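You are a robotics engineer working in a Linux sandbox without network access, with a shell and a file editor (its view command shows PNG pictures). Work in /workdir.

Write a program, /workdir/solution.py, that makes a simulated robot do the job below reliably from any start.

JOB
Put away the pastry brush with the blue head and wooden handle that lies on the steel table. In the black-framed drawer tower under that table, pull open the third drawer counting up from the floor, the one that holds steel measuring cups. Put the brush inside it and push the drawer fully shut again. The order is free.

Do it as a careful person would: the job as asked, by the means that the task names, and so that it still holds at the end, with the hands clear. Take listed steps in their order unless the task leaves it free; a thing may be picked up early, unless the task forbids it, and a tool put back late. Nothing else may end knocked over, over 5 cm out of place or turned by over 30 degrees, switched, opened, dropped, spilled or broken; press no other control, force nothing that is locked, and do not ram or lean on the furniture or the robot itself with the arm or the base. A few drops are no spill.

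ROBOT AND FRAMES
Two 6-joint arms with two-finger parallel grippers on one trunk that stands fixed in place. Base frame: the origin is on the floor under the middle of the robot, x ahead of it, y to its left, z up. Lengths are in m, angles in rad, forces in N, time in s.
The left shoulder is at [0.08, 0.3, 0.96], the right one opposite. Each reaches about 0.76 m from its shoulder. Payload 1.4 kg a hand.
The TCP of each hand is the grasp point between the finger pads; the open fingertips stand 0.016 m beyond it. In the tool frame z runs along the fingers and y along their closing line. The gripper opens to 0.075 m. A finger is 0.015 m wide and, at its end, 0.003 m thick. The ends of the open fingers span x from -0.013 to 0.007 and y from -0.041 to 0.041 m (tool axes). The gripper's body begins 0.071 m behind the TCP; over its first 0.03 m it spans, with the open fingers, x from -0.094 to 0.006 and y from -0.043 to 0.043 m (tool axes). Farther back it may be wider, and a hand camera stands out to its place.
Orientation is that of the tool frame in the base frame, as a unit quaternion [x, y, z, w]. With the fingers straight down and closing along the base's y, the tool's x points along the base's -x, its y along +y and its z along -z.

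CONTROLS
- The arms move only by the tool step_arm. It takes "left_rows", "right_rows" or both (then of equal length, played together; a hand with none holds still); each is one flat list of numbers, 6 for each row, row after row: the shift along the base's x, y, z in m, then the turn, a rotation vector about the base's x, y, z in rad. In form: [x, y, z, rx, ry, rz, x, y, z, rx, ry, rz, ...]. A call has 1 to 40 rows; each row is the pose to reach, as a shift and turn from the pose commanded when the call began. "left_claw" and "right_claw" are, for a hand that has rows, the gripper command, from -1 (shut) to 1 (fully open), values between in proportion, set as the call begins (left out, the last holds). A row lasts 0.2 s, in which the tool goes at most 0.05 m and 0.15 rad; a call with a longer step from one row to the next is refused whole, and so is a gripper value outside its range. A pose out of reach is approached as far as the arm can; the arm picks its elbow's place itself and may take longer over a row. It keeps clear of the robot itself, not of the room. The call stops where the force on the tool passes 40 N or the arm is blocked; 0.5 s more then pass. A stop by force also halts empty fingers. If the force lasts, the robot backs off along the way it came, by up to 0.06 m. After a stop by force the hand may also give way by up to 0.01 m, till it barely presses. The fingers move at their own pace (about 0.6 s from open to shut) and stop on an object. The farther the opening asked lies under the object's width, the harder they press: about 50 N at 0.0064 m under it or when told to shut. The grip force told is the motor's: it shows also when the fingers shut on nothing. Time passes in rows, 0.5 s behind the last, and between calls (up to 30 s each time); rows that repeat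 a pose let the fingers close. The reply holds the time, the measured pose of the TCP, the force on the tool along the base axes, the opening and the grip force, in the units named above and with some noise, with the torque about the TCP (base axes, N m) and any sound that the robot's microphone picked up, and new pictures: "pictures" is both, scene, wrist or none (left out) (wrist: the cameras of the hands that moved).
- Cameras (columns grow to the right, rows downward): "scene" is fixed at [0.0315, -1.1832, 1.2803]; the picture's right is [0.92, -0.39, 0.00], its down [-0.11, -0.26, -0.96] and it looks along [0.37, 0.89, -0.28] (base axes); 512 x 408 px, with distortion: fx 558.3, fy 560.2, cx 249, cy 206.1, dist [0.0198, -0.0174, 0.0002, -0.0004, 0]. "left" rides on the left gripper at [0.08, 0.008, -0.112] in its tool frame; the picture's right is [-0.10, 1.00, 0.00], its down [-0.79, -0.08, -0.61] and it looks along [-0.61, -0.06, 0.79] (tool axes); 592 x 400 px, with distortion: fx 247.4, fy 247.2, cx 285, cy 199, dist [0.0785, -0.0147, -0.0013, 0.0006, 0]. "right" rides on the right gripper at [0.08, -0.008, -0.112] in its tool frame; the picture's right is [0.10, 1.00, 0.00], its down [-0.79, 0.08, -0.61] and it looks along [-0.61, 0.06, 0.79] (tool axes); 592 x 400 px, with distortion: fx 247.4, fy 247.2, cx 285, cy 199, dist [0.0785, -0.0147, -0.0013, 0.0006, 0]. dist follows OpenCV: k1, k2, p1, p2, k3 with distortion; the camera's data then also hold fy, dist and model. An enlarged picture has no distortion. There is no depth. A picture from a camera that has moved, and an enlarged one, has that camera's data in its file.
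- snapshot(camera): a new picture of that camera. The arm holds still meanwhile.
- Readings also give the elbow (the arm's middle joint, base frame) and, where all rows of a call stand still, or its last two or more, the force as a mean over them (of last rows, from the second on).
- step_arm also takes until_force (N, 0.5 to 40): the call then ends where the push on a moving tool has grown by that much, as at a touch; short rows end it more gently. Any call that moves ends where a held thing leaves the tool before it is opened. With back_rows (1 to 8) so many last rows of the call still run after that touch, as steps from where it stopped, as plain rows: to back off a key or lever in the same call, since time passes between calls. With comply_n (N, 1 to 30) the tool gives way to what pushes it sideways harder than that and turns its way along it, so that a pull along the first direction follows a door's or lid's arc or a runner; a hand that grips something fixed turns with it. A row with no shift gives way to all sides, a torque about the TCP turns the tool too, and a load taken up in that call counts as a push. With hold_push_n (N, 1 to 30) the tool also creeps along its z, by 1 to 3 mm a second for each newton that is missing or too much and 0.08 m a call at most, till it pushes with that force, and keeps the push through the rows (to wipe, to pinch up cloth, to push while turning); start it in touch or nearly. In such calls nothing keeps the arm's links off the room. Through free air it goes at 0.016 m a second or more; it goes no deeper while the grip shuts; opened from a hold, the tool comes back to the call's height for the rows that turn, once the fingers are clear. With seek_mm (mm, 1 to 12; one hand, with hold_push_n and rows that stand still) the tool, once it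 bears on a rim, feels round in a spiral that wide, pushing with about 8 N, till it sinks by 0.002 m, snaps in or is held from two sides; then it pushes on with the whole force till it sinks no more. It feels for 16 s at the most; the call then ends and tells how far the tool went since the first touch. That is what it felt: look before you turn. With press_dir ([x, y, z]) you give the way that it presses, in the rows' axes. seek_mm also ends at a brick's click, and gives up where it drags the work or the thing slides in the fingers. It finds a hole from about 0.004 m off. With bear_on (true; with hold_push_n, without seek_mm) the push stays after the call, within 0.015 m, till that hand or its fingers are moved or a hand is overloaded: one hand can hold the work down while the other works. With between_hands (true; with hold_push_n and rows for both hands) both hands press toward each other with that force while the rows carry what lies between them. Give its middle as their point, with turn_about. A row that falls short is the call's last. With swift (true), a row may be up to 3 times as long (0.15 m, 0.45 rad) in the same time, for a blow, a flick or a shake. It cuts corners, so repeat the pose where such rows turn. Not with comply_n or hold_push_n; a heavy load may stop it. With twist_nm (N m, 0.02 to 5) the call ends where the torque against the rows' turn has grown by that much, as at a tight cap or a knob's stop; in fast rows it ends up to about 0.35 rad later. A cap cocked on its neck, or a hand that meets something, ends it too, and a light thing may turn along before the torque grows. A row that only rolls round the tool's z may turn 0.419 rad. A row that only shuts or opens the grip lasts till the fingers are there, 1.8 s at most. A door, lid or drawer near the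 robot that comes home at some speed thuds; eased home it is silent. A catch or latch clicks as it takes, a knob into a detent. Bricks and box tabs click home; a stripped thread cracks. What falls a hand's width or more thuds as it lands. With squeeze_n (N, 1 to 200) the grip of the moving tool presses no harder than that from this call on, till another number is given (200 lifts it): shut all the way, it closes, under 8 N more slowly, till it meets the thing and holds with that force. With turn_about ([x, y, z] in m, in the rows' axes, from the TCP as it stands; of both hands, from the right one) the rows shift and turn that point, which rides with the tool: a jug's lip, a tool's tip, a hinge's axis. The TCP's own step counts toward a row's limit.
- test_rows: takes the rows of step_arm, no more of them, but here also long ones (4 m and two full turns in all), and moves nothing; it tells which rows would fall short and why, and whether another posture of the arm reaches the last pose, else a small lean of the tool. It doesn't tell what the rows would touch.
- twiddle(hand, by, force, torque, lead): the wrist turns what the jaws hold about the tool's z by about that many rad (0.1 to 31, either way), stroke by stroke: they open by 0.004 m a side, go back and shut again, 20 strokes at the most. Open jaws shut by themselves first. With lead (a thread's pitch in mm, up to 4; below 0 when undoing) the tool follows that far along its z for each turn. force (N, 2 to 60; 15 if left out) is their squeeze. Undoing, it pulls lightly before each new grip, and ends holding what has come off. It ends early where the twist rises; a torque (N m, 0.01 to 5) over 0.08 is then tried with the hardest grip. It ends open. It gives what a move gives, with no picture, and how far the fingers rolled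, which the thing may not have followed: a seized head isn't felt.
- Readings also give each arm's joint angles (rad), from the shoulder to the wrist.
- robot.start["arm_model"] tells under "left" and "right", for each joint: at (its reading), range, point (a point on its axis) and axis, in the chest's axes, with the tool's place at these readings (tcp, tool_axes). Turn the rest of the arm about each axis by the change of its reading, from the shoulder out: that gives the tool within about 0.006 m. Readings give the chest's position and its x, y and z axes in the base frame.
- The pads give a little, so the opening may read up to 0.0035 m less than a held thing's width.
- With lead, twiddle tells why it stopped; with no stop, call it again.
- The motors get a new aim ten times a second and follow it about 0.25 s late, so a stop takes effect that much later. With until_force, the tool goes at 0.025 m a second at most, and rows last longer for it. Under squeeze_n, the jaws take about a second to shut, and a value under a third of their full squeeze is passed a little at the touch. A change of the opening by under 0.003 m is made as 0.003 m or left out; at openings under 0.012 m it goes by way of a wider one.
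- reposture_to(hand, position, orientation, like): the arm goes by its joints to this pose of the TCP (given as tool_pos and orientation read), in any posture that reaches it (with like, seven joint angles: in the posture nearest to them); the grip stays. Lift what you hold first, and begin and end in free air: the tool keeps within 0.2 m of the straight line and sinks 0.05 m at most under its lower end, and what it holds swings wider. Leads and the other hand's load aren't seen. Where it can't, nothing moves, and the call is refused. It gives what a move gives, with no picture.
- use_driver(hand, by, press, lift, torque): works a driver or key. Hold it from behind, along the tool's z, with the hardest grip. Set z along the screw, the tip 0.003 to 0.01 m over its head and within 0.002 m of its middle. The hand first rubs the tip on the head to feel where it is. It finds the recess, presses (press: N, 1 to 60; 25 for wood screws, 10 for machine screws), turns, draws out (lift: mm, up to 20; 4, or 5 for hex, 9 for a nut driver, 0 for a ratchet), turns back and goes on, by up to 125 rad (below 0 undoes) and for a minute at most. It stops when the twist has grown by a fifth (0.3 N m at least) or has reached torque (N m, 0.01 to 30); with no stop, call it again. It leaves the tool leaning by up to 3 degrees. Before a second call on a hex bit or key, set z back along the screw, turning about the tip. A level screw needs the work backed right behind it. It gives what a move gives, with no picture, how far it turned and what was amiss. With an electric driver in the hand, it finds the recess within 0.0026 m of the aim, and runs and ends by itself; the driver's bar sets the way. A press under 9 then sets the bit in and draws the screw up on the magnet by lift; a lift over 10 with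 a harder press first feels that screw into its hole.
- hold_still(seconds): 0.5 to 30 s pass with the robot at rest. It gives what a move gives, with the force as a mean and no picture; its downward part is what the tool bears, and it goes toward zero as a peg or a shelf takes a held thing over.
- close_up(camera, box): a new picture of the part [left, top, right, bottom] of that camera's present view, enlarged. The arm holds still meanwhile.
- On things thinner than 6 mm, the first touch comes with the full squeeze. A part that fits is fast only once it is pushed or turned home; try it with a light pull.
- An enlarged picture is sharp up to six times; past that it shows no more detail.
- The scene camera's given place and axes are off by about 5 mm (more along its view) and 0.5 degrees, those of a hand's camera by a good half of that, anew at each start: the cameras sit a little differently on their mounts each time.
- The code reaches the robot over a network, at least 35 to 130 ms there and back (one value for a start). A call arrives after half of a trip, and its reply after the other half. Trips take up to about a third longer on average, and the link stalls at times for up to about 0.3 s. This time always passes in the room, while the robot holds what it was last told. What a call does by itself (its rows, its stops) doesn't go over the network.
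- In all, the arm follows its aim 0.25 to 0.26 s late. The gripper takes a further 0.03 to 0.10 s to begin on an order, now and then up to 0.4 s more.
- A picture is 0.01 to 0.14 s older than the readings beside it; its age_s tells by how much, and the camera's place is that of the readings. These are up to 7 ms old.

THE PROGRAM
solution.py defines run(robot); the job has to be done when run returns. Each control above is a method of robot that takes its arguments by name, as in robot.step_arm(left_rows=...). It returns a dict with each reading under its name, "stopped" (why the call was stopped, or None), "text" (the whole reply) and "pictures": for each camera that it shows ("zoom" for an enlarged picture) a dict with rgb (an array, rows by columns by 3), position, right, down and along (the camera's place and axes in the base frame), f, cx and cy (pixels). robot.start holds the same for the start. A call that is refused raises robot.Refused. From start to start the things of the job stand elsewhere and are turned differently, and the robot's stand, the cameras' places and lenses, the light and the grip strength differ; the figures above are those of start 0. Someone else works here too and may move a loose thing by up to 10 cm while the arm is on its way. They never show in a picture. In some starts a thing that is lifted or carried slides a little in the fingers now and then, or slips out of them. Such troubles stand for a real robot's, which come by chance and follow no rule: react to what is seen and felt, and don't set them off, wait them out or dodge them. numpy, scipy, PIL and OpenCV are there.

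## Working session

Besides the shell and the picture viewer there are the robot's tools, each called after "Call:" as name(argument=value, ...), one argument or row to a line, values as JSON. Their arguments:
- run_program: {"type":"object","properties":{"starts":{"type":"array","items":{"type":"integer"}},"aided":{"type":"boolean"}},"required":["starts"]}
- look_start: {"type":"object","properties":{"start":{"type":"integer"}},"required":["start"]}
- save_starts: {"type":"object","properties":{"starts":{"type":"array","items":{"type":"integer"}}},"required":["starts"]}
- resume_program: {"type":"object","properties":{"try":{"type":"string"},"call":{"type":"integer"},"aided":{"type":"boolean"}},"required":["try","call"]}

Start 0 reads:
t: 0.0
left_tool_pos: [0.3983, 0.3007, 0.8864]
left_orientation: [0.0, 1.0, -0.003, 0.004]
left_ft_force: [0.2, -0.3, 0.0]
left_moment: [-0.04, 0.01, -0.03]
left_gripper_width: 0.0749
left_grip_force: 0.1
left_joint angles: [-0.005, 0.464, 0.0, 1.625, 1.045, 1.566, -0.005]
left_elbow: [0.1981, 0.3008, 1.1959]
right_tool_pos: [0.399, -0.303, 0.8845]
right_orientation: [-0.001, 1.0, -0.004, 0.004]
right_ft_force: [0.4, 0.0, -0.4]
right_moment: [0.02, 0.0, -0.03]
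right_gripper_width: 0.0749
right_grip_force: 0.1
right_joint angles: [-0.005, 0.468, 0.0, 1.627, 1.04, 1.58, -0.005]
right_elbow: [0.1991, -0.301, 1.1959]
chest position: [0.0, 0.0001, 0.96]
chest axes: [[1.0, 0.0, 0.0], [0.0, 1.0, 0.0], [0.0, 0.0, 1.0]]
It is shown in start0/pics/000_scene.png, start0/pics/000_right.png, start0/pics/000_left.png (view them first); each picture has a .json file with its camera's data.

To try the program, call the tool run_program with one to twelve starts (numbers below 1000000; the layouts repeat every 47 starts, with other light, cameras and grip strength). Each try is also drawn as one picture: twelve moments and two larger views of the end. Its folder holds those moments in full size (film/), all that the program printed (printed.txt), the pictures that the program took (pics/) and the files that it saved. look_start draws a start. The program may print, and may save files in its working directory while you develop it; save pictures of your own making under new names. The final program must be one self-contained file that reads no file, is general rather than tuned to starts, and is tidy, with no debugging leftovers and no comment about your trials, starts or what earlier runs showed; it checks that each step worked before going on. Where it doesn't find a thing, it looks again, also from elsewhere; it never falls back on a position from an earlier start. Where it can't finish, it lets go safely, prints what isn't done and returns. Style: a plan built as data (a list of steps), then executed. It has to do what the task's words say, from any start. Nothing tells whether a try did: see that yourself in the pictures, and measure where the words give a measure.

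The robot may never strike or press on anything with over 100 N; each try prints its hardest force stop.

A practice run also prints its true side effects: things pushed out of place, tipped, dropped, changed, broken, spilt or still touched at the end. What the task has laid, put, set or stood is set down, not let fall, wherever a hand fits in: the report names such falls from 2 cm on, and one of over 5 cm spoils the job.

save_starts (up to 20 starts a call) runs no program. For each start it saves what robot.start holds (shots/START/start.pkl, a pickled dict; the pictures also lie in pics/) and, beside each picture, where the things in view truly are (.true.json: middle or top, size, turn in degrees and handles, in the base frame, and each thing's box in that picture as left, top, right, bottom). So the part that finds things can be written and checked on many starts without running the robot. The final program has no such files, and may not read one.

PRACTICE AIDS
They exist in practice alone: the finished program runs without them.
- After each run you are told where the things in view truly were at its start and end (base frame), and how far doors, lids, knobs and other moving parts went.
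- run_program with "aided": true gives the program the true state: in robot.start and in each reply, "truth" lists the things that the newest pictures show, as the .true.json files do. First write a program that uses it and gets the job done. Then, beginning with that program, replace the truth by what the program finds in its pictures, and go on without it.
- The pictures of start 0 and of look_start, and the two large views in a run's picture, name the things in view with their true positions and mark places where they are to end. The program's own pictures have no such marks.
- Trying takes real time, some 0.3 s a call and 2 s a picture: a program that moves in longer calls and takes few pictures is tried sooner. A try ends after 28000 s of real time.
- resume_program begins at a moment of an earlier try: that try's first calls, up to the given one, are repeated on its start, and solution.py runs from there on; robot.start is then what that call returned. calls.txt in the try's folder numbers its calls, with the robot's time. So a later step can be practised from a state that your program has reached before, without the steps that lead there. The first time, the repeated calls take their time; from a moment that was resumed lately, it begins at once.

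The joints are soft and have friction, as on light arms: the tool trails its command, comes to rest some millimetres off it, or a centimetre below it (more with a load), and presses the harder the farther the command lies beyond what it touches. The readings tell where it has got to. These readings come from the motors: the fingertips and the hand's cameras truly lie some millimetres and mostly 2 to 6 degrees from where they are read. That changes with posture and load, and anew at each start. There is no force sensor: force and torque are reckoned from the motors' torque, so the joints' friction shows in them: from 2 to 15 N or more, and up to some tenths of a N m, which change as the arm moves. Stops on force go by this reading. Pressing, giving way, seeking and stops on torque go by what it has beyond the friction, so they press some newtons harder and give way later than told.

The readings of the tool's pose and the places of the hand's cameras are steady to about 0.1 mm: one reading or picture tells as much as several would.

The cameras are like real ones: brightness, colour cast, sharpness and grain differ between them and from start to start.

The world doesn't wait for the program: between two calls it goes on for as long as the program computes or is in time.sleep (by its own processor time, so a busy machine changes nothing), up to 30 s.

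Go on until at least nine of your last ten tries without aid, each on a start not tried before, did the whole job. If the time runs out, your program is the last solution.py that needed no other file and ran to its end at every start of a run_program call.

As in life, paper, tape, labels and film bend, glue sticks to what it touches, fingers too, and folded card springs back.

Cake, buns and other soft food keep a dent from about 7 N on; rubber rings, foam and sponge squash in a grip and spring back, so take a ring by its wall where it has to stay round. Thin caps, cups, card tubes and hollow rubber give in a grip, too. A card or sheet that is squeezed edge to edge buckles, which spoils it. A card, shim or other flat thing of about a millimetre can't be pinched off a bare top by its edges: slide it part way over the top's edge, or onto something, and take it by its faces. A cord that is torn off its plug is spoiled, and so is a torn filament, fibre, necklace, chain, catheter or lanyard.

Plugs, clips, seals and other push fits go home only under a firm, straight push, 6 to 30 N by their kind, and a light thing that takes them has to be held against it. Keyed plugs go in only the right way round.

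```bash
cd /workdir; ls -laR . | head -50; cat start0/pics/*.json; nproc; free -g; python3 -c "import sys; print(sys.version)"; pip list 2>/dev/null | head -50
```

```text
.:
total 16
drwxr-xr-x  4 agent agent 4096 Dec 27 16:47 .
drwxr-xr-x 22 root  root  4096 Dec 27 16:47 ..
drwxr-xr-x  2 agent agent 4096 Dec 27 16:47 pics
drwxr-xr-x  3 agent agent 4096 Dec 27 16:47 start0

./pics:
total 8
drwxr-xr-x 2 agent agent 4096 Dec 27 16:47 .
drwxr-xr-x 4 agent agent 4096 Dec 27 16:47 ..

./start0:
total 12
drwxr-xr-x 3 agent agent 4096 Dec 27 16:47 .
drwxr-xr-x 4 agent agent 4096 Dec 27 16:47 ..
drwxr-xr-x 2 agent agent 4096 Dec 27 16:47 pics

./start0/pics:
total 932
drwxr-xr-x 2 agent agent   4096 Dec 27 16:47 .
drwxr-xr-x 3 agent agent   4096 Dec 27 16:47 ..
-rw-r--r-- 1 agent agent    277 Jan  1  1970 000_left.json
-rw-r--r-- 1 agent agent 310215 Jan  1  1970 000_left.png
-rw-r--r-- 1 agent agent    278 Jan  1  1970 000_right.json
-rw-r--r-- 1 agent agent 300899 Jan  1  1970 000_right.png
-rw-r--r-- 1 agent agent    277 Jan  1  1970 000_scene.json
-rw-r--r-- 1 agent agent 316619 Jan  1  1970 000_scene.png
{"position": [0.3178, 0.3089, 0.9968], "right": [0.099, 0.9951, -0.0049], "down": [0.7825, -0.0748, 0.6181], "along": [0.6147, -0.0651, -0.786], "f": 247.4, "cx": 285.0, "cy": 199.0, "fy": 247.2, "dist": [0.0785, -0.0147, -0.0013, 0.0006, 0], "model": "radial", "age_s": 0.032}{"position": [0.3185, -0.3099, 0.9955], "right": [-0.0969, 0.9952, -0.0085], "down": [0.7818, 0.0814, 0.6181], "along": [0.6159, 0.0532, -0.786], "f": 247.4, "cx": 285.0, "cy": 199.0, "fy": 247.2, "dist": [0.0785, -0.0147, -0.0013, 0.0006, 0], "model": "radial", "age_s": 0.054}{"position": [0.0315, -1.1832, 1.2803], "right": [0.9225, -0.3861, 0.0], "down": [-0.1072, -0.256, -0.9607], "along": [0.3709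, 0.8862, -0.2776], "f": 558.3, "cx": 249.0, "cy": 206.1, "fy": 560.2, "dist": [0.0198, -0.0174, 0.0002, -0.0004, 0], "model": "radial", "age_s": 0.117}2
               total        used        free      shared  buff/cache   available
Mem:               3           0           3           0           0           3
Swap:              0           0           0
3.13.15 (main, Aug  5 2026, 12:25:43) [GCC 15.3.0]
```

View /workdir/start0/pics/000_scene.png

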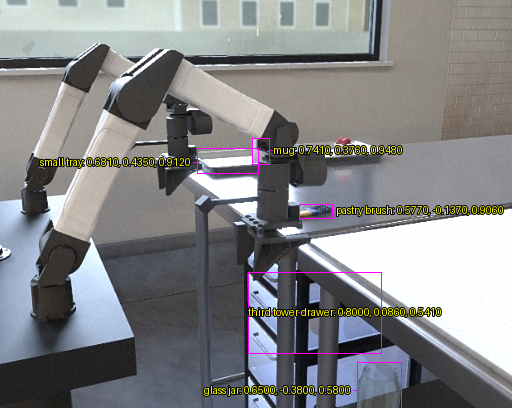

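View /workdir/start0/pics/000_right.png

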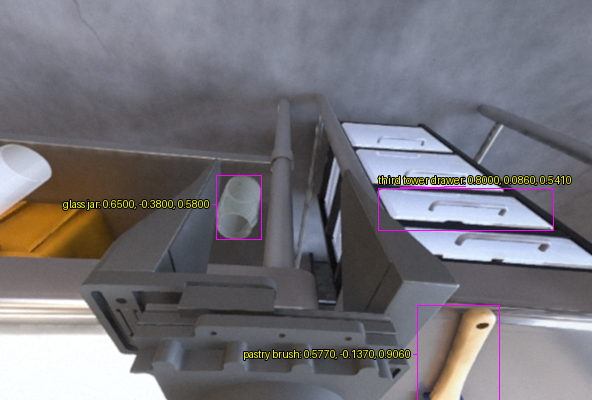

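View /workdir/start0/pics/000_left.png

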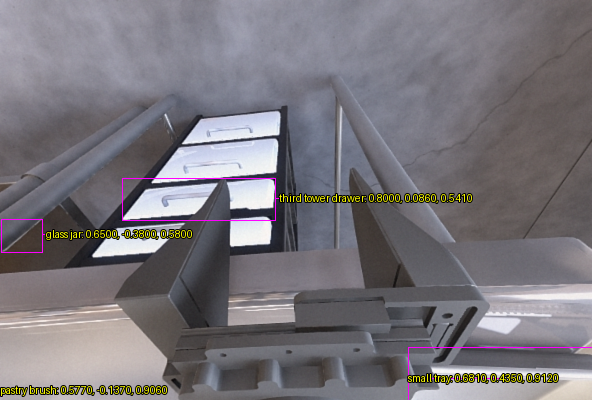

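Call:
save_starts(
  starts=[0,1,2,3,4,5,6,7,8,9,10,11,12,13,14,15,16,17,18,19],
)

```text
shots/0: start.pkl, pics/000_scene.true.json, pics/000_right.true.json, pics/000_left.true.json
shots/1: start.pkl, pics/000_scene.true.json, pics/000_right.true.json, pics/000_left.true.json
shots/2: start.pkl, pics/000_scene.true.json, pics/000_right.true.json, pics/000_left.true.json
shots/3: start.pkl, pics/000_scene.true.json, pics/000_right.true.json, pics/000_left.true.json
shots/4: start.pkl, pics/000_scene.true.json, pics/000_right.true.json, pics/000_left.true.json
shots/5: start.pkl, pics/000_scene.true.json, pics/000_right.true.json, pics/000_left.true.json
shots/6: start.pkl, pics/000_scene.true.json, pics/000_right.true.json, pics/000_left.true.json
shots/7: start.pkl, pics/000_scene.true.json, pics/000_right.true.json, pics/000_left.true.json
shots/8: start.pkl, pics/000_scene.true.json, pics/000_right.true.json, pics/000_left.true.json
shots/9: start.pkl, pics/000_scene.true.json, pics/000_right.true.json, pics/000_left.true.json
shots/10: start.pkl, pics/000_scene.true.json, pics/000_right.true.json, pics/000_left.true.json
shots/11: start.pkl, pics/000_scene.true.json, pics/000_right.true.json, pics/000_left.true.json
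shots/12: start.pkl, pics/000_scene.true.json, pics/000_right.true.json, pics/000_left.true.json
shots/13: start.pkl, pics/000_scene.true.json, pics/000_right.true.json, pics/000_left.true.json
shots/14: start.pkl, pics/000_scene.true.json, pics/000_right.true.json, pics/000_left.true.json
shots/15: start.pkl, pics/000_scene.true.json, pics/000_right.true.json, pics/000_left.true.json
shots/16: start.pkl, pics/000_scene.true.json, pics/000_right.true.json, pics/000_left.true.json
shots/17: start.pkl, pics/000_scene.true.json, pics/000_right.true.json, pics/000_left.true.json
shots/18: start.pkl, pics/000_scene.true.json, pics/000_right.true.json, pics/000_left.true.json
shots/19: start.pkl, pics/000_scene.true.json, pics/000_right.true.json, pics/000_left.true.json
```

Call:
save_starts(
  starts=[20,21,22,23,24,25,26,27,28,29,30,31,32,33,34,35,36],
)

```text
shots/20: start.pkl, pics/000_scene.true.json, pics/000_right.true.json, pics/000_left.true.json
shots/21: start.pkl, pics/000_scene.true.json, pics/000_right.true.json, pics/000_left.true.json
shots/22: start.pkl, pics/000_scene.true.json, pics/000_right.true.json, pics/000_left.true.json
shots/23: start.pkl, pics/000_scene.true.json, pics/000_right.true.json, pics/000_left.true.json
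shots/24: start.pkl, pics/000_scene.true.json, pics/000_right.true.json, pics/000_left.true.json
shots/25: start.pkl, pics/000_scene.true.json, pics/000_right.true.json, pics/000_left.true.json
shots/26: start.pkl, pics/000_scene.true.json, pics/000_right.true.json, pics/000_left.true.json
shots/27: start.pkl, pics/000_scene.true.json, pics/000_right.true.json, pics/000_left.true.json
shots/28: start.pkl, pics/000_scene.true.json, pics/000_right.true.json, pics/000_left.true.json
shots/29: start.pkl, pics/000_scene.true.json, pics/000_right.true.json, pics/000_left.true.json
shots/30: start.pkl, pics/000_scene.true.json, pics/000_right.true.json, pics/000_left.true.json
shots/31: start.pkl, pics/000_scene.true.json, pics/000_right.true.json, pics/000_left.true.json
shots/32: start.pkl, pics/000_scene.true.json, pics/000_right.true.json, pics/000_left.true.json
shots/33: start.pkl, pics/000_scene.true.json, pics/000_right.true.json, pics/000_left.true.json
shots/34: start.pkl, pics/000_scene.true.json, pics/000_right.true.json, pics/000_left.true.json
shots/35: start.pkl, pics/000_scene.true.json, pics/000_right.true.json, pics/000_left.true.json
shots/36: start.pkl, pics/000_scene.true.json, pics/000_right.true.json, pics/000_left.true.json
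```

```bash
cd /workdir; mkdir -p tools view; cat > tools/tab.py <<'E'
import json,pickle,glob
for s in range(37):
    T={}
    for c in ('scene','left','right'):
        for t in json.load(open(f'shots/{s}/pics/000_{c}.true.json'))['things']:
            T[t['name']]=t
    d=pickle.load(open(f'shots/{s}/start.pkl','rb'))
    dr=T.pop('third tower drawer'); b=T.pop('pastry brush')
    print(s,'H',dr['handles'][0],dr['axis'][:2],dr['shut_open'][1],'| B',b['centre'],b['size'],b['yaw'],'|',[(k,v['centre']) for k,v in T.items()], d['chest position'])
E
python3 tools/tab.py
cat > tools/mont.py <<'E'
import sys,cv2,numpy as np
def mont(files,out,cols,scale=1.0,labels=None):
    ims=[cv2.imread(f) if isinstance(f,str) else f for f in files]
    h=max(i.shape[0] for i in ims); w=max(i.shape[1] for i in ims)
    rows=(len(ims)+cols-1)//cols
    M=np.zeros((rows*h,cols*w,3),np.uint8)
    for k,i in enumerate(ims):
        i=i.copy()
        if labels: cv2.putText(i,str(labels[k]),(5,22),0,0.7,(0,255,255),2)
        M[k//cols*h:k//cols*h+i.shape[0],k%cols*w:k%cols*w+i.shape[1]]=i
    if scale!=1: M=cv2.resize(M,None,fx=scale,fy=scale,interpolation=cv2.INTER_AREA)
    cv2.imwrite(out,M)
if __name__=='__main__':
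    mont(sys.argv[4:],sys.argv[1],int(sys.argv[2]),float(sys.argv[3]),[f.split('/')[-1][:-4] for f in sys.argv[4:]])
E
python3 -c "
import sys; sys.path.insert(0,'tools')
from mont import mont
mont([f'shots/{s}/pics/000_scene.png' for s in range(1,13)],'view/m1.png',4,0.8,list(range(1,13)))
mont([f'shots/{s}/pics/000_{c}.png' for s in range(1,7) for c in ('left','right')],'view/m2.png',4,0.75,[s for s in range(1,7) for c in 'lr'])
"
```

```text
0 H [0.599, 0.086, 0.59] [-1.0, 0.0] 0.27 | B [0.577, -0.137, 0.906] [0.206, 0.036, 0.011] 14.0 | [('small tray', [0.681, 0.435, 0.912]), ('mug', [0.741, 0.376, 0.948]), ('glass jar', [0.65, -0.38, 0.58])] [0.0, 0.0001, 0.96]
1 H [0.649, 0.036, 0.59] [-1.0, 0.0] 0.27 | B [0.649, -0.201, 0.906] [0.206, 0.036, 0.011] -23.0 | [('small tray', [0.68, 0.301, 0.912]), ('mug', [0.74, 0.242, 0.948])] [0.0002, -0.0001, 0.9599]
2 H [0.599, -0.014, 0.59] [-1.0, 0.0] 0.27 | B [0.699, -0.191, 0.906] [0.206, 0.036, 0.011] 15.0 | [('small tray', [0.73, 0.335, 0.912]), ('mug', [0.79, 0.276, 0.948]), ('glass jar', [0.65, -0.48, 0.58])] [-0.0, 0.0001, 0.96]
3 H [0.599, -0.114, 0.59] [-1.0, 0.0] 0.27 | B [0.761, -0.156, 0.906] [0.206, 0.036, 0.011] 149.0 | [('small tray', [0.829, 0.235, 0.912])] [-0.0, -0.0001, 0.96]
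4 H [0.649, 0.036, 0.59] [-1.0, 0.0] 0.27 | B [0.696, -0.192, 0.906] [0.206, 0.036, 0.011] -46.0 | [('small tray', [0.804, 0.385, 0.912])] [0.0001, 0.0001, 0.9601]
5 H [0.599, 0.036, 0.59] [-1.0, 0.0] 0.27 | B [0.693, -0.152, 0.906] [0.206, 0.036, 0.011] -180.0 | [('small tray', [0.72, 0.385, 0.912]), ('glass jar', [0.65, -0.43, 0.58])] [0.0, -0.0001, 0.9598]
6 H [0.599, 0.036, 0.59] [-1.0, 0.0] 0.27 | B [0.575, -0.174, 0.906] [0.206, 0.036, 0.011] -101.0 | [('small tray', [0.63, 0.331, 0.912]), ('mug', [0.69, 0.272, 0.948]), ('glass jar', [0.65, -0.43, 0.58])] [-0.0, 0.0001, 0.96]
7 H [0.599, 0.086, 0.59] [-1.0, 0.0] 0.27 | B [0.736, 0.021, 0.906] [0.206, 0.036, 0.011] 111.0 | [('glass jar', [0.65, -0.38, 0.58]), ('small tray', [0.811, 0.435, 0.912])] [0.0001, -0.0002, 0.9599]
8 H [0.649, 0.036, 0.59] [-1.0, 0.0] 0.27 | B [0.677, -0.162, 0.906] [0.206, 0.036, 0.011] -169.0 | [('small tray', [0.68, 0.315, 0.912]), ('mug', [0.74, 0.256, 0.948])] [0.0002, -0.0001, 0.9601]
9 H [0.649, 0.036, 0.59] [-1.0, 0.0] 0.27 | B [0.65, -0.108, 0.906] [0.206, 0.036, 0.011] -125.0 | [('small tray', [0.734, 0.385, 0.912]), ('mug', [0.794, 0.326, 0.948])] [-0.0, -0.0, 0.9601]
10 H [0.649, 0.036, 0.59] [-1.0, 0.0] 0.27 | B [0.668, -0.154, 0.906] [0.206, 0.036, 0.011] 29.0 | [('small tray', [0.759, 0.385, 0.912]), ('mug', [0.819, 0.326, 0.948])] [0.0001, 0.0001, 0.9601]
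11 H [0.599, 0.036, 0.59] [-1.0, 0.0] 0.27 | B [0.588, -0.089, 0.906] [0.206, 0.036, 0.011] 133.0 | [('small tray', [0.79, 0.385, 0.912]), ('glass jar', [0.65, -0.43, 0.58])] [0.0001, 0.0, 0.9602]
12 H [0.599, 0.136, 0.59] [-1.0, 0.0] 0.27 | B [0.652, 0.09, 0.906] [0.206, 0.036, 0.011] 180.0 | [('small tray', [0.684, 0.485, 0.912]), ('mug', [0.744, 0.426, 0.948]), ('glass jar', [0.65, -0.33, 0.58])] [-0.0001, 0.0, 0.9601]
13 H [0.649, 0.086, 0.59] [-1.0, 0.0] 0.27 | B [0.682, -0.192, 0.906] [0.206, 0.036, 0.011] -25.0 | [('glass jar', [0.7, -0.38, 0.58])] [-0.0, 0.0, 0.9602]
14 H [0.599, 0.086, 0.59] [-1.0, 0.0] 0.27 | B [0.611, -0.162, 0.906] [0.206, 0.036, 0.011] 41.0 | [('small tray', [0.737, 0.435, 0.912]), ('glass jar', [0.65, -0.38, 0.58]), ('mug', [0.797, 0.376, 0.948])] [-0.0, -0.0, 0.9598]
15 H [0.649, 0.036, 0.59] [-1.0, 0.0] 0.27 | B [0.604, -0.163, 0.906] [0.206, 0.036, 0.011] 75.0 | [('small tray', [0.774, 0.385, 0.912]), ('mug', [0.834, 0.326, 0.948])] [-0.0, 0.0, 0.9599]
16 H [0.649, 0.036, 0.59] [-1.0, 0.0] 0.27 | B [0.673, -0.189, 0.906] [0.206, 0.036, 0.011] 164.0 | [('small tray', [0.68, 0.293, 0.912]), ('mug', [0.74, 0.234, 0.948])] [-0.0, -0.0001, 0.9599]
17 H [0.649, 0.036, 0.59] [-1.0, 0.0] 0.27 | B [0.609, -0.191, 0.906] [0.206, 0.036, 0.011] -9.0 | [('small tray', [0.68, 0.331, 0.912]), ('mug', [0.74, 0.272, 0.948])] [-0.0002, -0.0, 0.96]
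18 H [0.599, 0.086, 0.59] [-1.0, 0.0] 0.27 | B [0.567, -0.106, 0.906] [0.206, 0.036, 0.011] -174.0 | [('small tray', [0.63, 0.354, 0.912]), ('mug', [0.69, 0.295, 0.948]), ('glass jar', [0.65, -0.38, 0.58])] [0.0001, 0.0001, 0.9598]
19 H [0.649, 0.086, 0.59] [-1.0, 0.0] 0.27 | B [0.626, 0.018, 0.906] [0.206, 0.036, 0.011] 173.0 | [('glass jar', [0.7, -0.38, 0.58])] [0.0001, 0.0001, 0.9601]
20 H [0.699, 0.086, 0.59] [-1.0, 0.0] 0.27 | B [0.659, -0.025, 0.906] [0.206, 0.036, 0.011] 40.0 | [('small tray', [0.769, 0.435, 0.912]), ('mug', [0.829, 0.376, 0.948])] [0.0001, 0.0, 0.96]
21 H [0.649, 0.036, 0.59] [-1.0, 0.0] 0.27 | B [0.618, -0.113, 0.906] [0.206, 0.036, 0.011] 119.0 | [('small tray', [0.68, 0.352, 0.912]), ('mug', [0.74, 0.293, 0.948])] [-0.0, -0.0, 0.9598]
22 H [0.649, 0.086, 0.59] [-1.0, 0.0] 0.27 | B [0.694, -0.118, 0.906] [0.206, 0.036, 0.011] -27.0 | [('small tray', [0.68, 0.357, 0.912]), ('mug', [0.74, 0.298, 0.948]), ('glass jar', [0.7, -0.38, 0.58])] [-0.0001, 0.0, 0.9599]
23 H [0.599, 0.086, 0.59] [-1.0, 0.0] 0.27 | B [0.619, -0.036, 0.906] [0.206, 0.036, 0.011] 40.0 | [('small tray', [0.693, 0.435, 0.912]), ('mug', [0.753, 0.376, 0.948]), ('glass jar', [0.65, -0.38, 0.58])] [-0.0, -0.0001, 0.9599]
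24 H [0.599, 0.036, 0.59] [-1.0, 0.0] 0.27 | B [0.571, -0.082, 0.906] [0.206, 0.036, 0.011] 32.0 | [('small tray', [0.758, 0.385, 0.912]), ('glass jar', [0.65, -0.43, 0.58]), ('mug', [0.818, 0.326, 0.948])] [-0.0, 0.0, 0.9599]Traceback (most recent call last):
  File "/workdir/tools/tab.py", line 9, in <module>
    print(s,'H',dr['handles'][0],dr['axis'][:2],dr['shut_open'][1],'| B',b['centre'],b['size'],b['yaw'],'|',[(k,v['centre']) for k,v in T.items()], d['chest position'])
                                                                                                                ~^^^^^^^^^^
KeyError: 'centre'
```

View /workdir/view/m1.png

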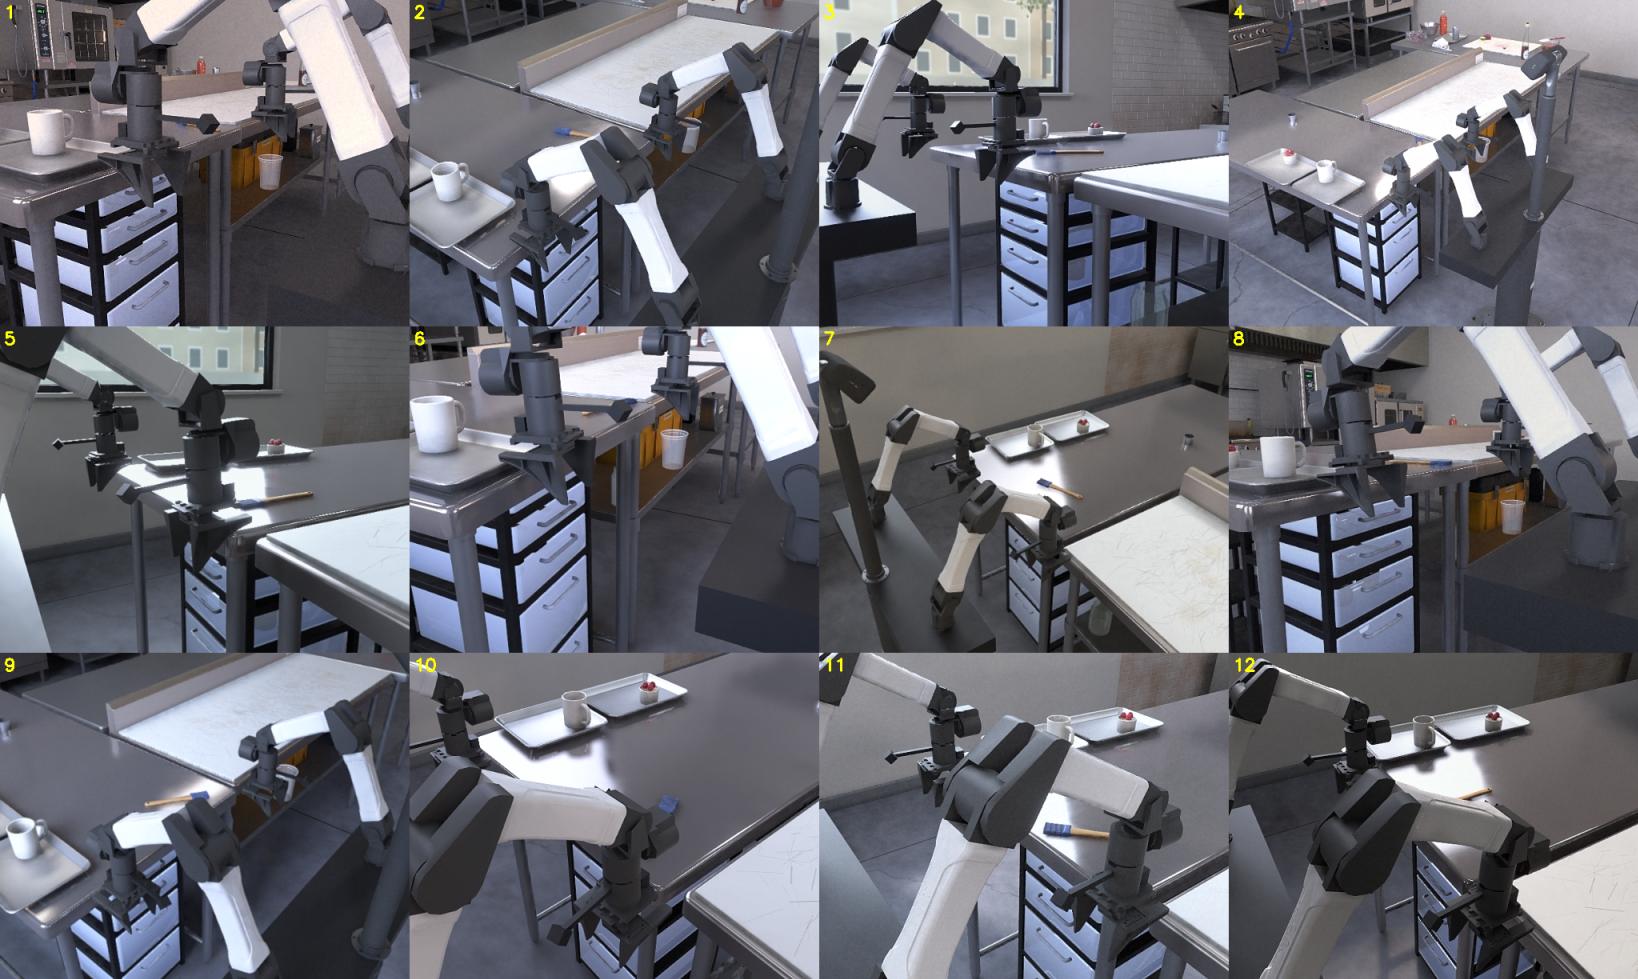

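View /workdir/view/m2.png

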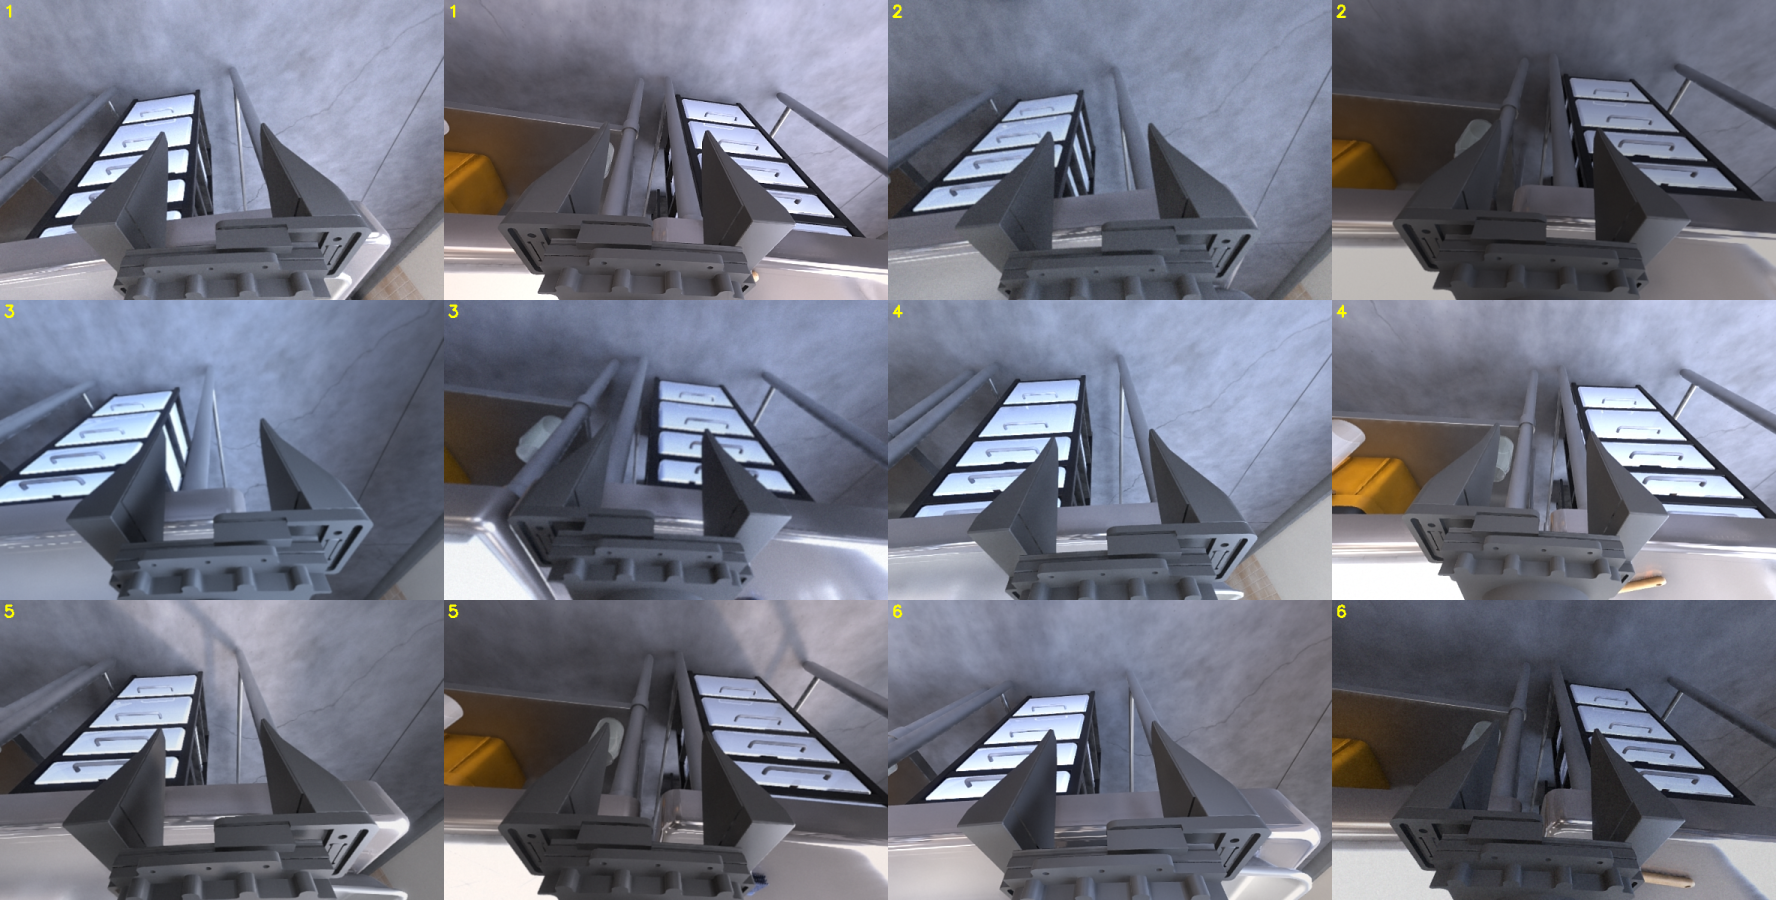

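```bash
cd /workdir; sed -i "s/v\['centre'\]/v.get('centre',v)/" tools/tab.py; python3 tools/tab.py | tail -12; python3 - <<'E'
import pickle,numpy as np
for s in range(0,37,3):
    d=pickle.load(open(f'shots/{s}/start.pkl','rb'))
    for h in ('left','right'):
        p=d['pictures'][h]
        from scipy.spatial.transform import Rotation as R
        Rt=R.from_quat(d[h+'_orientation']).as_matrix()
        print(s,h,p['rgb'].shape,p['f'],p['cx'],p['cy'],p['dist'][:2],np.round(Rt.T@(p['position']-d[h+'_tool_pos']),4),np.round(Rt.T@p['along'],3),np.round(Rt.T@p['right'],3))
E
```

```text
25 H [0.767, -0.221, 0.59] [-0.71, 0.71] 0.27 | B [0.711, -0.511, 0.906] [0.206, 0.036, 0.011] -79.0 | [('inside of the third tower drawer', {'name': 'inside of the third tower drawer', 'top': [0.912, -0.366, 0.518], 'size': [0.28, 0.34], 'yaw': -135.0}), ('glass jar', [0.474, -0.587, 0.58])] [0.0, -0.0, 0.9599]
26 H [0.649, -0.064, 0.59] [-1.0, 0.0] 0.27 | B [0.65, -0.181, 0.906] [0.206, 0.036, 0.011] -51.0 | [('small tray', [0.68, 0.211, 0.912]), ('mug', [0.74, 0.152, 0.948])] [0.0, 0.0002, 0.9598]
27 H [0.599, -0.014, 0.59] [-1.0, 0.0] 0.27 | B [0.667, -0.079, 0.906] [0.206, 0.036, 0.011] 120.0 | [('small tray', [0.683, 0.335, 0.912]), ('mug', [0.743, 0.276, 0.948]), ('glass jar', [0.65, -0.48, 0.58])] [0.0001, -0.0, 0.96]
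28 H [0.599, 0.086, 0.59] [-1.0, 0.0] 0.27 | B [0.617, 0.004, 0.906] [0.206, 0.036, 0.011] 4.0 | [('small tray', [0.773, 0.435, 0.912]), ('glass jar', [0.65, -0.38, 0.58]), ('mug', [0.833, 0.376, 0.948])] [0.0001, -0.0, 0.9601]
29 H [0.599, -0.014, 0.59] [-1.0, 0.0] 0.27 | B [0.719, -0.127, 0.906] [0.206, 0.036, 0.011] -168.0 | [('small tray', [0.752, 0.335, 0.912]), ('mug', [0.812, 0.276, 0.948]), ('glass jar', [0.65, -0.48, 0.58])] [-0.0, 0.0003, 0.9599]
30 H [0.649, 0.086, 0.59] [-1.0, 0.0] 0.27 | B [0.649, -0.008, 0.906] [0.206, 0.036, 0.011] -82.0 | [('small tray', [0.786, 0.435, 0.912]), ('glass jar', [0.7, -0.38, 0.58])] [-0.0001, -0.0001, 0.9601]
31 H [0.649, 0.036, 0.59] [-1.0, 0.0] 0.27 | B [0.657, -0.171, 0.906] [0.206, 0.036, 0.011] 63.0 | [('small tray', [0.68, 0.313, 0.912]), ('mug', [0.74, 0.254, 0.948])] [-0.0001, -0.0001, 0.9599]
32 H [0.649, 0.086, 0.59] [-1.0, 0.0] 0.27 | B [0.597, -0.053, 0.906] [0.206, 0.036, 0.011] 120.0 | [('small tray', [0.68, 0.354, 0.912]), ('mug', [0.74, 0.295, 0.948]), ('glass jar', [0.7, -0.38, 0.58])] [-0.0001, 0.0002, 0.9602]
33 H [0.599, 0.086, 0.59] [-1.0, 0.0] 0.27 | B [0.706, -0.143, 0.906] [0.206, 0.036, 0.011] -69.0 | [('small tray', [0.713, 0.435, 0.912]), ('mug', [0.773, 0.376, 0.948]), ('glass jar', [0.65, -0.38, 0.58])] [-0.0, -0.0001, 0.9601]
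34 H [0.599, -0.014, 0.59] [-1.0, 0.0] 0.27 | B [0.718, -0.111, 0.906] [0.206, 0.036, 0.011] 130.0 | [('small tray', [0.719, 0.335, 0.912]), ('mug', [0.779, 0.276, 0.948]), ('glass jar', [0.65, -0.48, 0.58])] [0.0, -0.0001, 0.9602]
35 H [0.699, 0.086, 0.59] [-1.0, 0.0] 0.27 | B [0.8, -0.128, 0.906] [0.206, 0.036, 0.011] -131.0 | [] [-0.0, 0.0, 0.96]
36 H [0.599, -0.014, 0.59] [-1.0, 0.0] 0.27 | B [0.627, -0.034, 0.906] [0.206, 0.036, 0.011] 64.0 | [('small tray', [0.766, 0.335, 0.912]), ('mug', [0.826, 0.276, 0.948]), ('glass jar', [0.65, -0.48, 0.58])] [0.0002, 0.0001, 0.96]
0 left (400, 592, 3) 247.4 285.0 199.0 [ 0.0785 -0.0147] [ 0.0796  0.0075 -0.1111] [-0.608 -0.06   0.791] [-0.099  0.995 -0.   ]
0 right (400, 592, 3) 247.4 285.0 199.0 [ 0.0785 -0.0147] [ 0.0796 -0.0076 -0.1116] [-0.61   0.058  0.79 ] [ 0.095  0.995 -0.   ]
3 left (400, 592, 3) 247.4 285.0 199.0 [ 0.0785 -0.0147] [ 0.0807  0.0083 -0.1109] [-0.609 -0.061  0.791] [-0.097  0.995  0.002]
3 right (400, 592, 3) 247.4 285.0 199.0 [ 0.0785 -0.0147] [ 0.0808 -0.0079 -0.1113] [-0.608  0.059  0.792] [0.098 0.995 0.001]
6 left (400, 592, 3) 247.4 285.0 199.0 [ 0.0785 -0.0147] [ 0.0807  0.0083 -0.1109] [-0.608 -0.059  0.792] [-0.097  0.995 -0.   ]
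6 right (400, 592, 3) 247.4 285.0 199.0 [ 0.0785 -0.0147] [ 0.0807 -0.0081 -0.1114] [-0.608  0.059  0.792] [0.099 0.995 0.002]
9 left (400, 592, 3) 247.4 285.0 199.0 [ 0.0785 -0.0147] [ 0.0808  0.0084 -0.1113] [-0.609 -0.059  0.791] [-0.098  0.995 -0.002]
9 right (400, 592, 3) 247.4 285.0 199.0 [ 0.0785 -0.0147] [ 0.0808 -0.0078 -0.1114] [-0.609  0.059  0.791] [0.097 0.995 0.001]
12 left (400, 592, 3) 247.4 285.0 199.0 [ 0.0785 -0.0147] [ 0.0796  0.0074 -0.1113] [-0.609 -0.06   0.79 ] [-0.097  0.995  0.001]
12 right (400, 592, 3) 247.4 285.0 199.0 [ 0.0785 -0.0147] [ 0.0795 -0.0078 -0.1112] [-0.608  0.061  0.792] [ 0.099  0.995 -0.   ]
15 left (400, 592, 3) 247.4 285.0 199.0 [ 0.0785 -0.0147] [ 0.0796  0.0072 -0.1113] [-0.609 -0.059  0.791] [-0.097  0.995 -0.   ]
15 right (400, 592, 3) 247.4 285.0 199.0 [ 0.0785 -0.0147] [ 0.0795 -0.0075 -0.1115] [-0.609  0.059  0.791] [0.097 0.995 0.   ]
18 left (400, 592, 3) 247.4 285.0 199.0 [ 0.0785 -0.0147] [ 0.0799  0.0087 -0.111 ] [-0.608 -0.063  0.792] [-0.098  0.995  0.003]
18 right (400, 592, 3) 247.4 285.0 199.0 [ 0.0785 -0.0147] [ 0.0804 -0.0072 -0.1112] [-0.609  0.058  0.791] [0.097 0.995 0.002]
21 left (400, 592, 3) 247.4 285.0 199.0 [ 0.0785 -0.0147] [ 0.0795  0.0084 -0.1111] [-0.607 -0.059  0.792] [-0.096  0.995  0.   ]
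21 right (400, 592, 3) 247.4 285.0 199.0 [ 0.0785 -0.0147] [ 0.0802 -0.0073 -0.1113] [-0.608  0.061  0.791] [0.099 0.995 0.   ]
24 left (400, 592, 3) 247.4 285.0 199.0 [ 0.0785 -0.0147] [ 0.0806  0.0075 -0.1111] [-0.608 -0.058  0.792] [-0.098  0.995 -0.002]
24 right (400, 592, 3) 247.4 285.0 199.0 [ 0.0785 -0.0147] [ 0.0799 -0.0082 -0.1111] [-0.61  0.06  0.79] [0.098 0.995 0.   ]
27 left (400, 592, 3) 247.4 285.0 199.0 [ 0.0785 -0.0147] [ 0.0808  0.0076 -0.1113] [-0.611 -0.06   0.79 ] [-0.097  0.995  0.   ]
27 right (400, 592, 3) 247.4 285.0 199.0 [ 0.0785 -0.0147] [ 0.0803 -0.0085 -0.1113] [-0.611  0.061  0.79 ] [0.1   0.995 0.001]
30 left (400, 592, 3) 247.4 285.0 199.0 [ 0.0785 -0.0147] [ 0.0801  0.0081 -0.1111] [-0.609 -0.059  0.791] [-0.097  0.995  0.   ]
30 right (400, 592, 3) 247.4 285.0 199.0 [ 0.0785 -0.0147] [ 0.08   -0.0077 -0.1118] [-0.608  0.06   0.791] [ 0.097  0.995 -0.001]
33 left (400, 592, 3) 247.4 285.0 199.0 [ 0.0785 -0.0147] [ 0.0792  0.0075 -0.111 ] [-0.608 -0.06   0.792] [-0.099  0.995 -0.001]
33 right (400, 592, 3) 247.4 285.0 199.0 [ 0.0785 -0.0147] [ 0.0793 -0.0079 -0.111 ] [-0.608  0.06   0.791] [ 0.098  0.995 -0.   ]
36 left (400, 592, 3) 247.4 285.0 199.0 [ 0.0785 -0.0147] [ 0.0804  0.0085 -0.1115] [-0.609 -0.063  0.791] [-0.1    0.995  0.002]
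36 right (400, 592, 3) 247.4 285.0 199.0 [ 0.0785 -0.0147] [ 0.081  -0.0079 -0.1112] [-0.61   0.058  0.79 ] [0.097 0.995 0.001]
```

```bash
cd /workdir; python3 -c "
import sys; sys.path.insert(0,'tools')
from mont import mont
S=[25,35,26]
mont([f'shots/{s}/pics/000_{c}.png' for s in S for c in ('scene','left','right')],'view/m2.png',3,0.9,[s for s in S for c in 'slr'])
"; cat shots/25/pics/000_scene.true.json; python3 -c "
import pickle
print(pickle.load(open('/workdir/shots/25/start.pkl','rb'))['text'])"
```

```text
{"time_s": 0.0, "things": [{"name": "third tower drawer", "centre": [0.91, -0.364, 0.541], "handles": [[0.767, -0.221, 0.59]], "moves": "slides", "axis": [-0.71, 0.71, 0.0], "now": 0.0, "shut_open": [0.0, 0.27], "box": [129, 271, 224, 356]}, {"name": "pastry brush", "centre": [0.711, -0.511, 0.906], "size": [0.206, 0.036, 0.011], "yaw": -79.0, "tilt": 0, "foot_top_z": [0.9, 0.911], "handles": [[0.703, -0.473, 0.905]], "box": [202, 132, 218, 180]}, {"name": "inside of the third tower drawer", "top": [0.912, -0.366, 0.518], "size": [0.28, 0.34], "yaw": -135.0}, {"name": "glass jar", "centre": [0.474, -0.587, 0.58], "size": [0.084, 0.082, 0.13], "yaw": -135.0, "tilt": 0, "foot_top_z": [0.515, 0.645], "box": [278, 215, 304, 246]}]}t: 0.0
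left_tool_pos: [0.399, 0.2992, 0.886]
left_orientation: [0.002, 1.0, -0.004, 0.004]
left_ft_force: [-0.4, 0.4, 0.4]
left_moment: [-0.01, 0.02, 0.0]
left_gripper_width: 0.0749
left_grip_force: 0.1
left_joint angles: [0.0, 0.464, 0.0, 1.625, 1.044, 1.564, -0.005]
left_elbow: [0.198, 0.3001, 1.1962]
right_tool_pos: [0.3972, -0.2997, 0.8848]
right_orientation: [-0.001, 1.0, 0.003, 0.001]
right_ft_force: [-0.3, -0.4, -0.4]
right_moment: [0.01, -0.01, 0.01]
right_gripper_width: 0.0749
right_grip_force: 0.1
right_joint angles: [-0.002, 0.466, 0.0, 1.628, 1.044, 1.566, -0.003]
right_elbow: [0.1989, -0.3, 1.1958]
chest position: [0.0, -0.0, 0.9599]
chest axes: [[1.0, 0.0, 0.0], [0.0, 1.0, 0.0], [0.0, 0.0, 1.0]]
```

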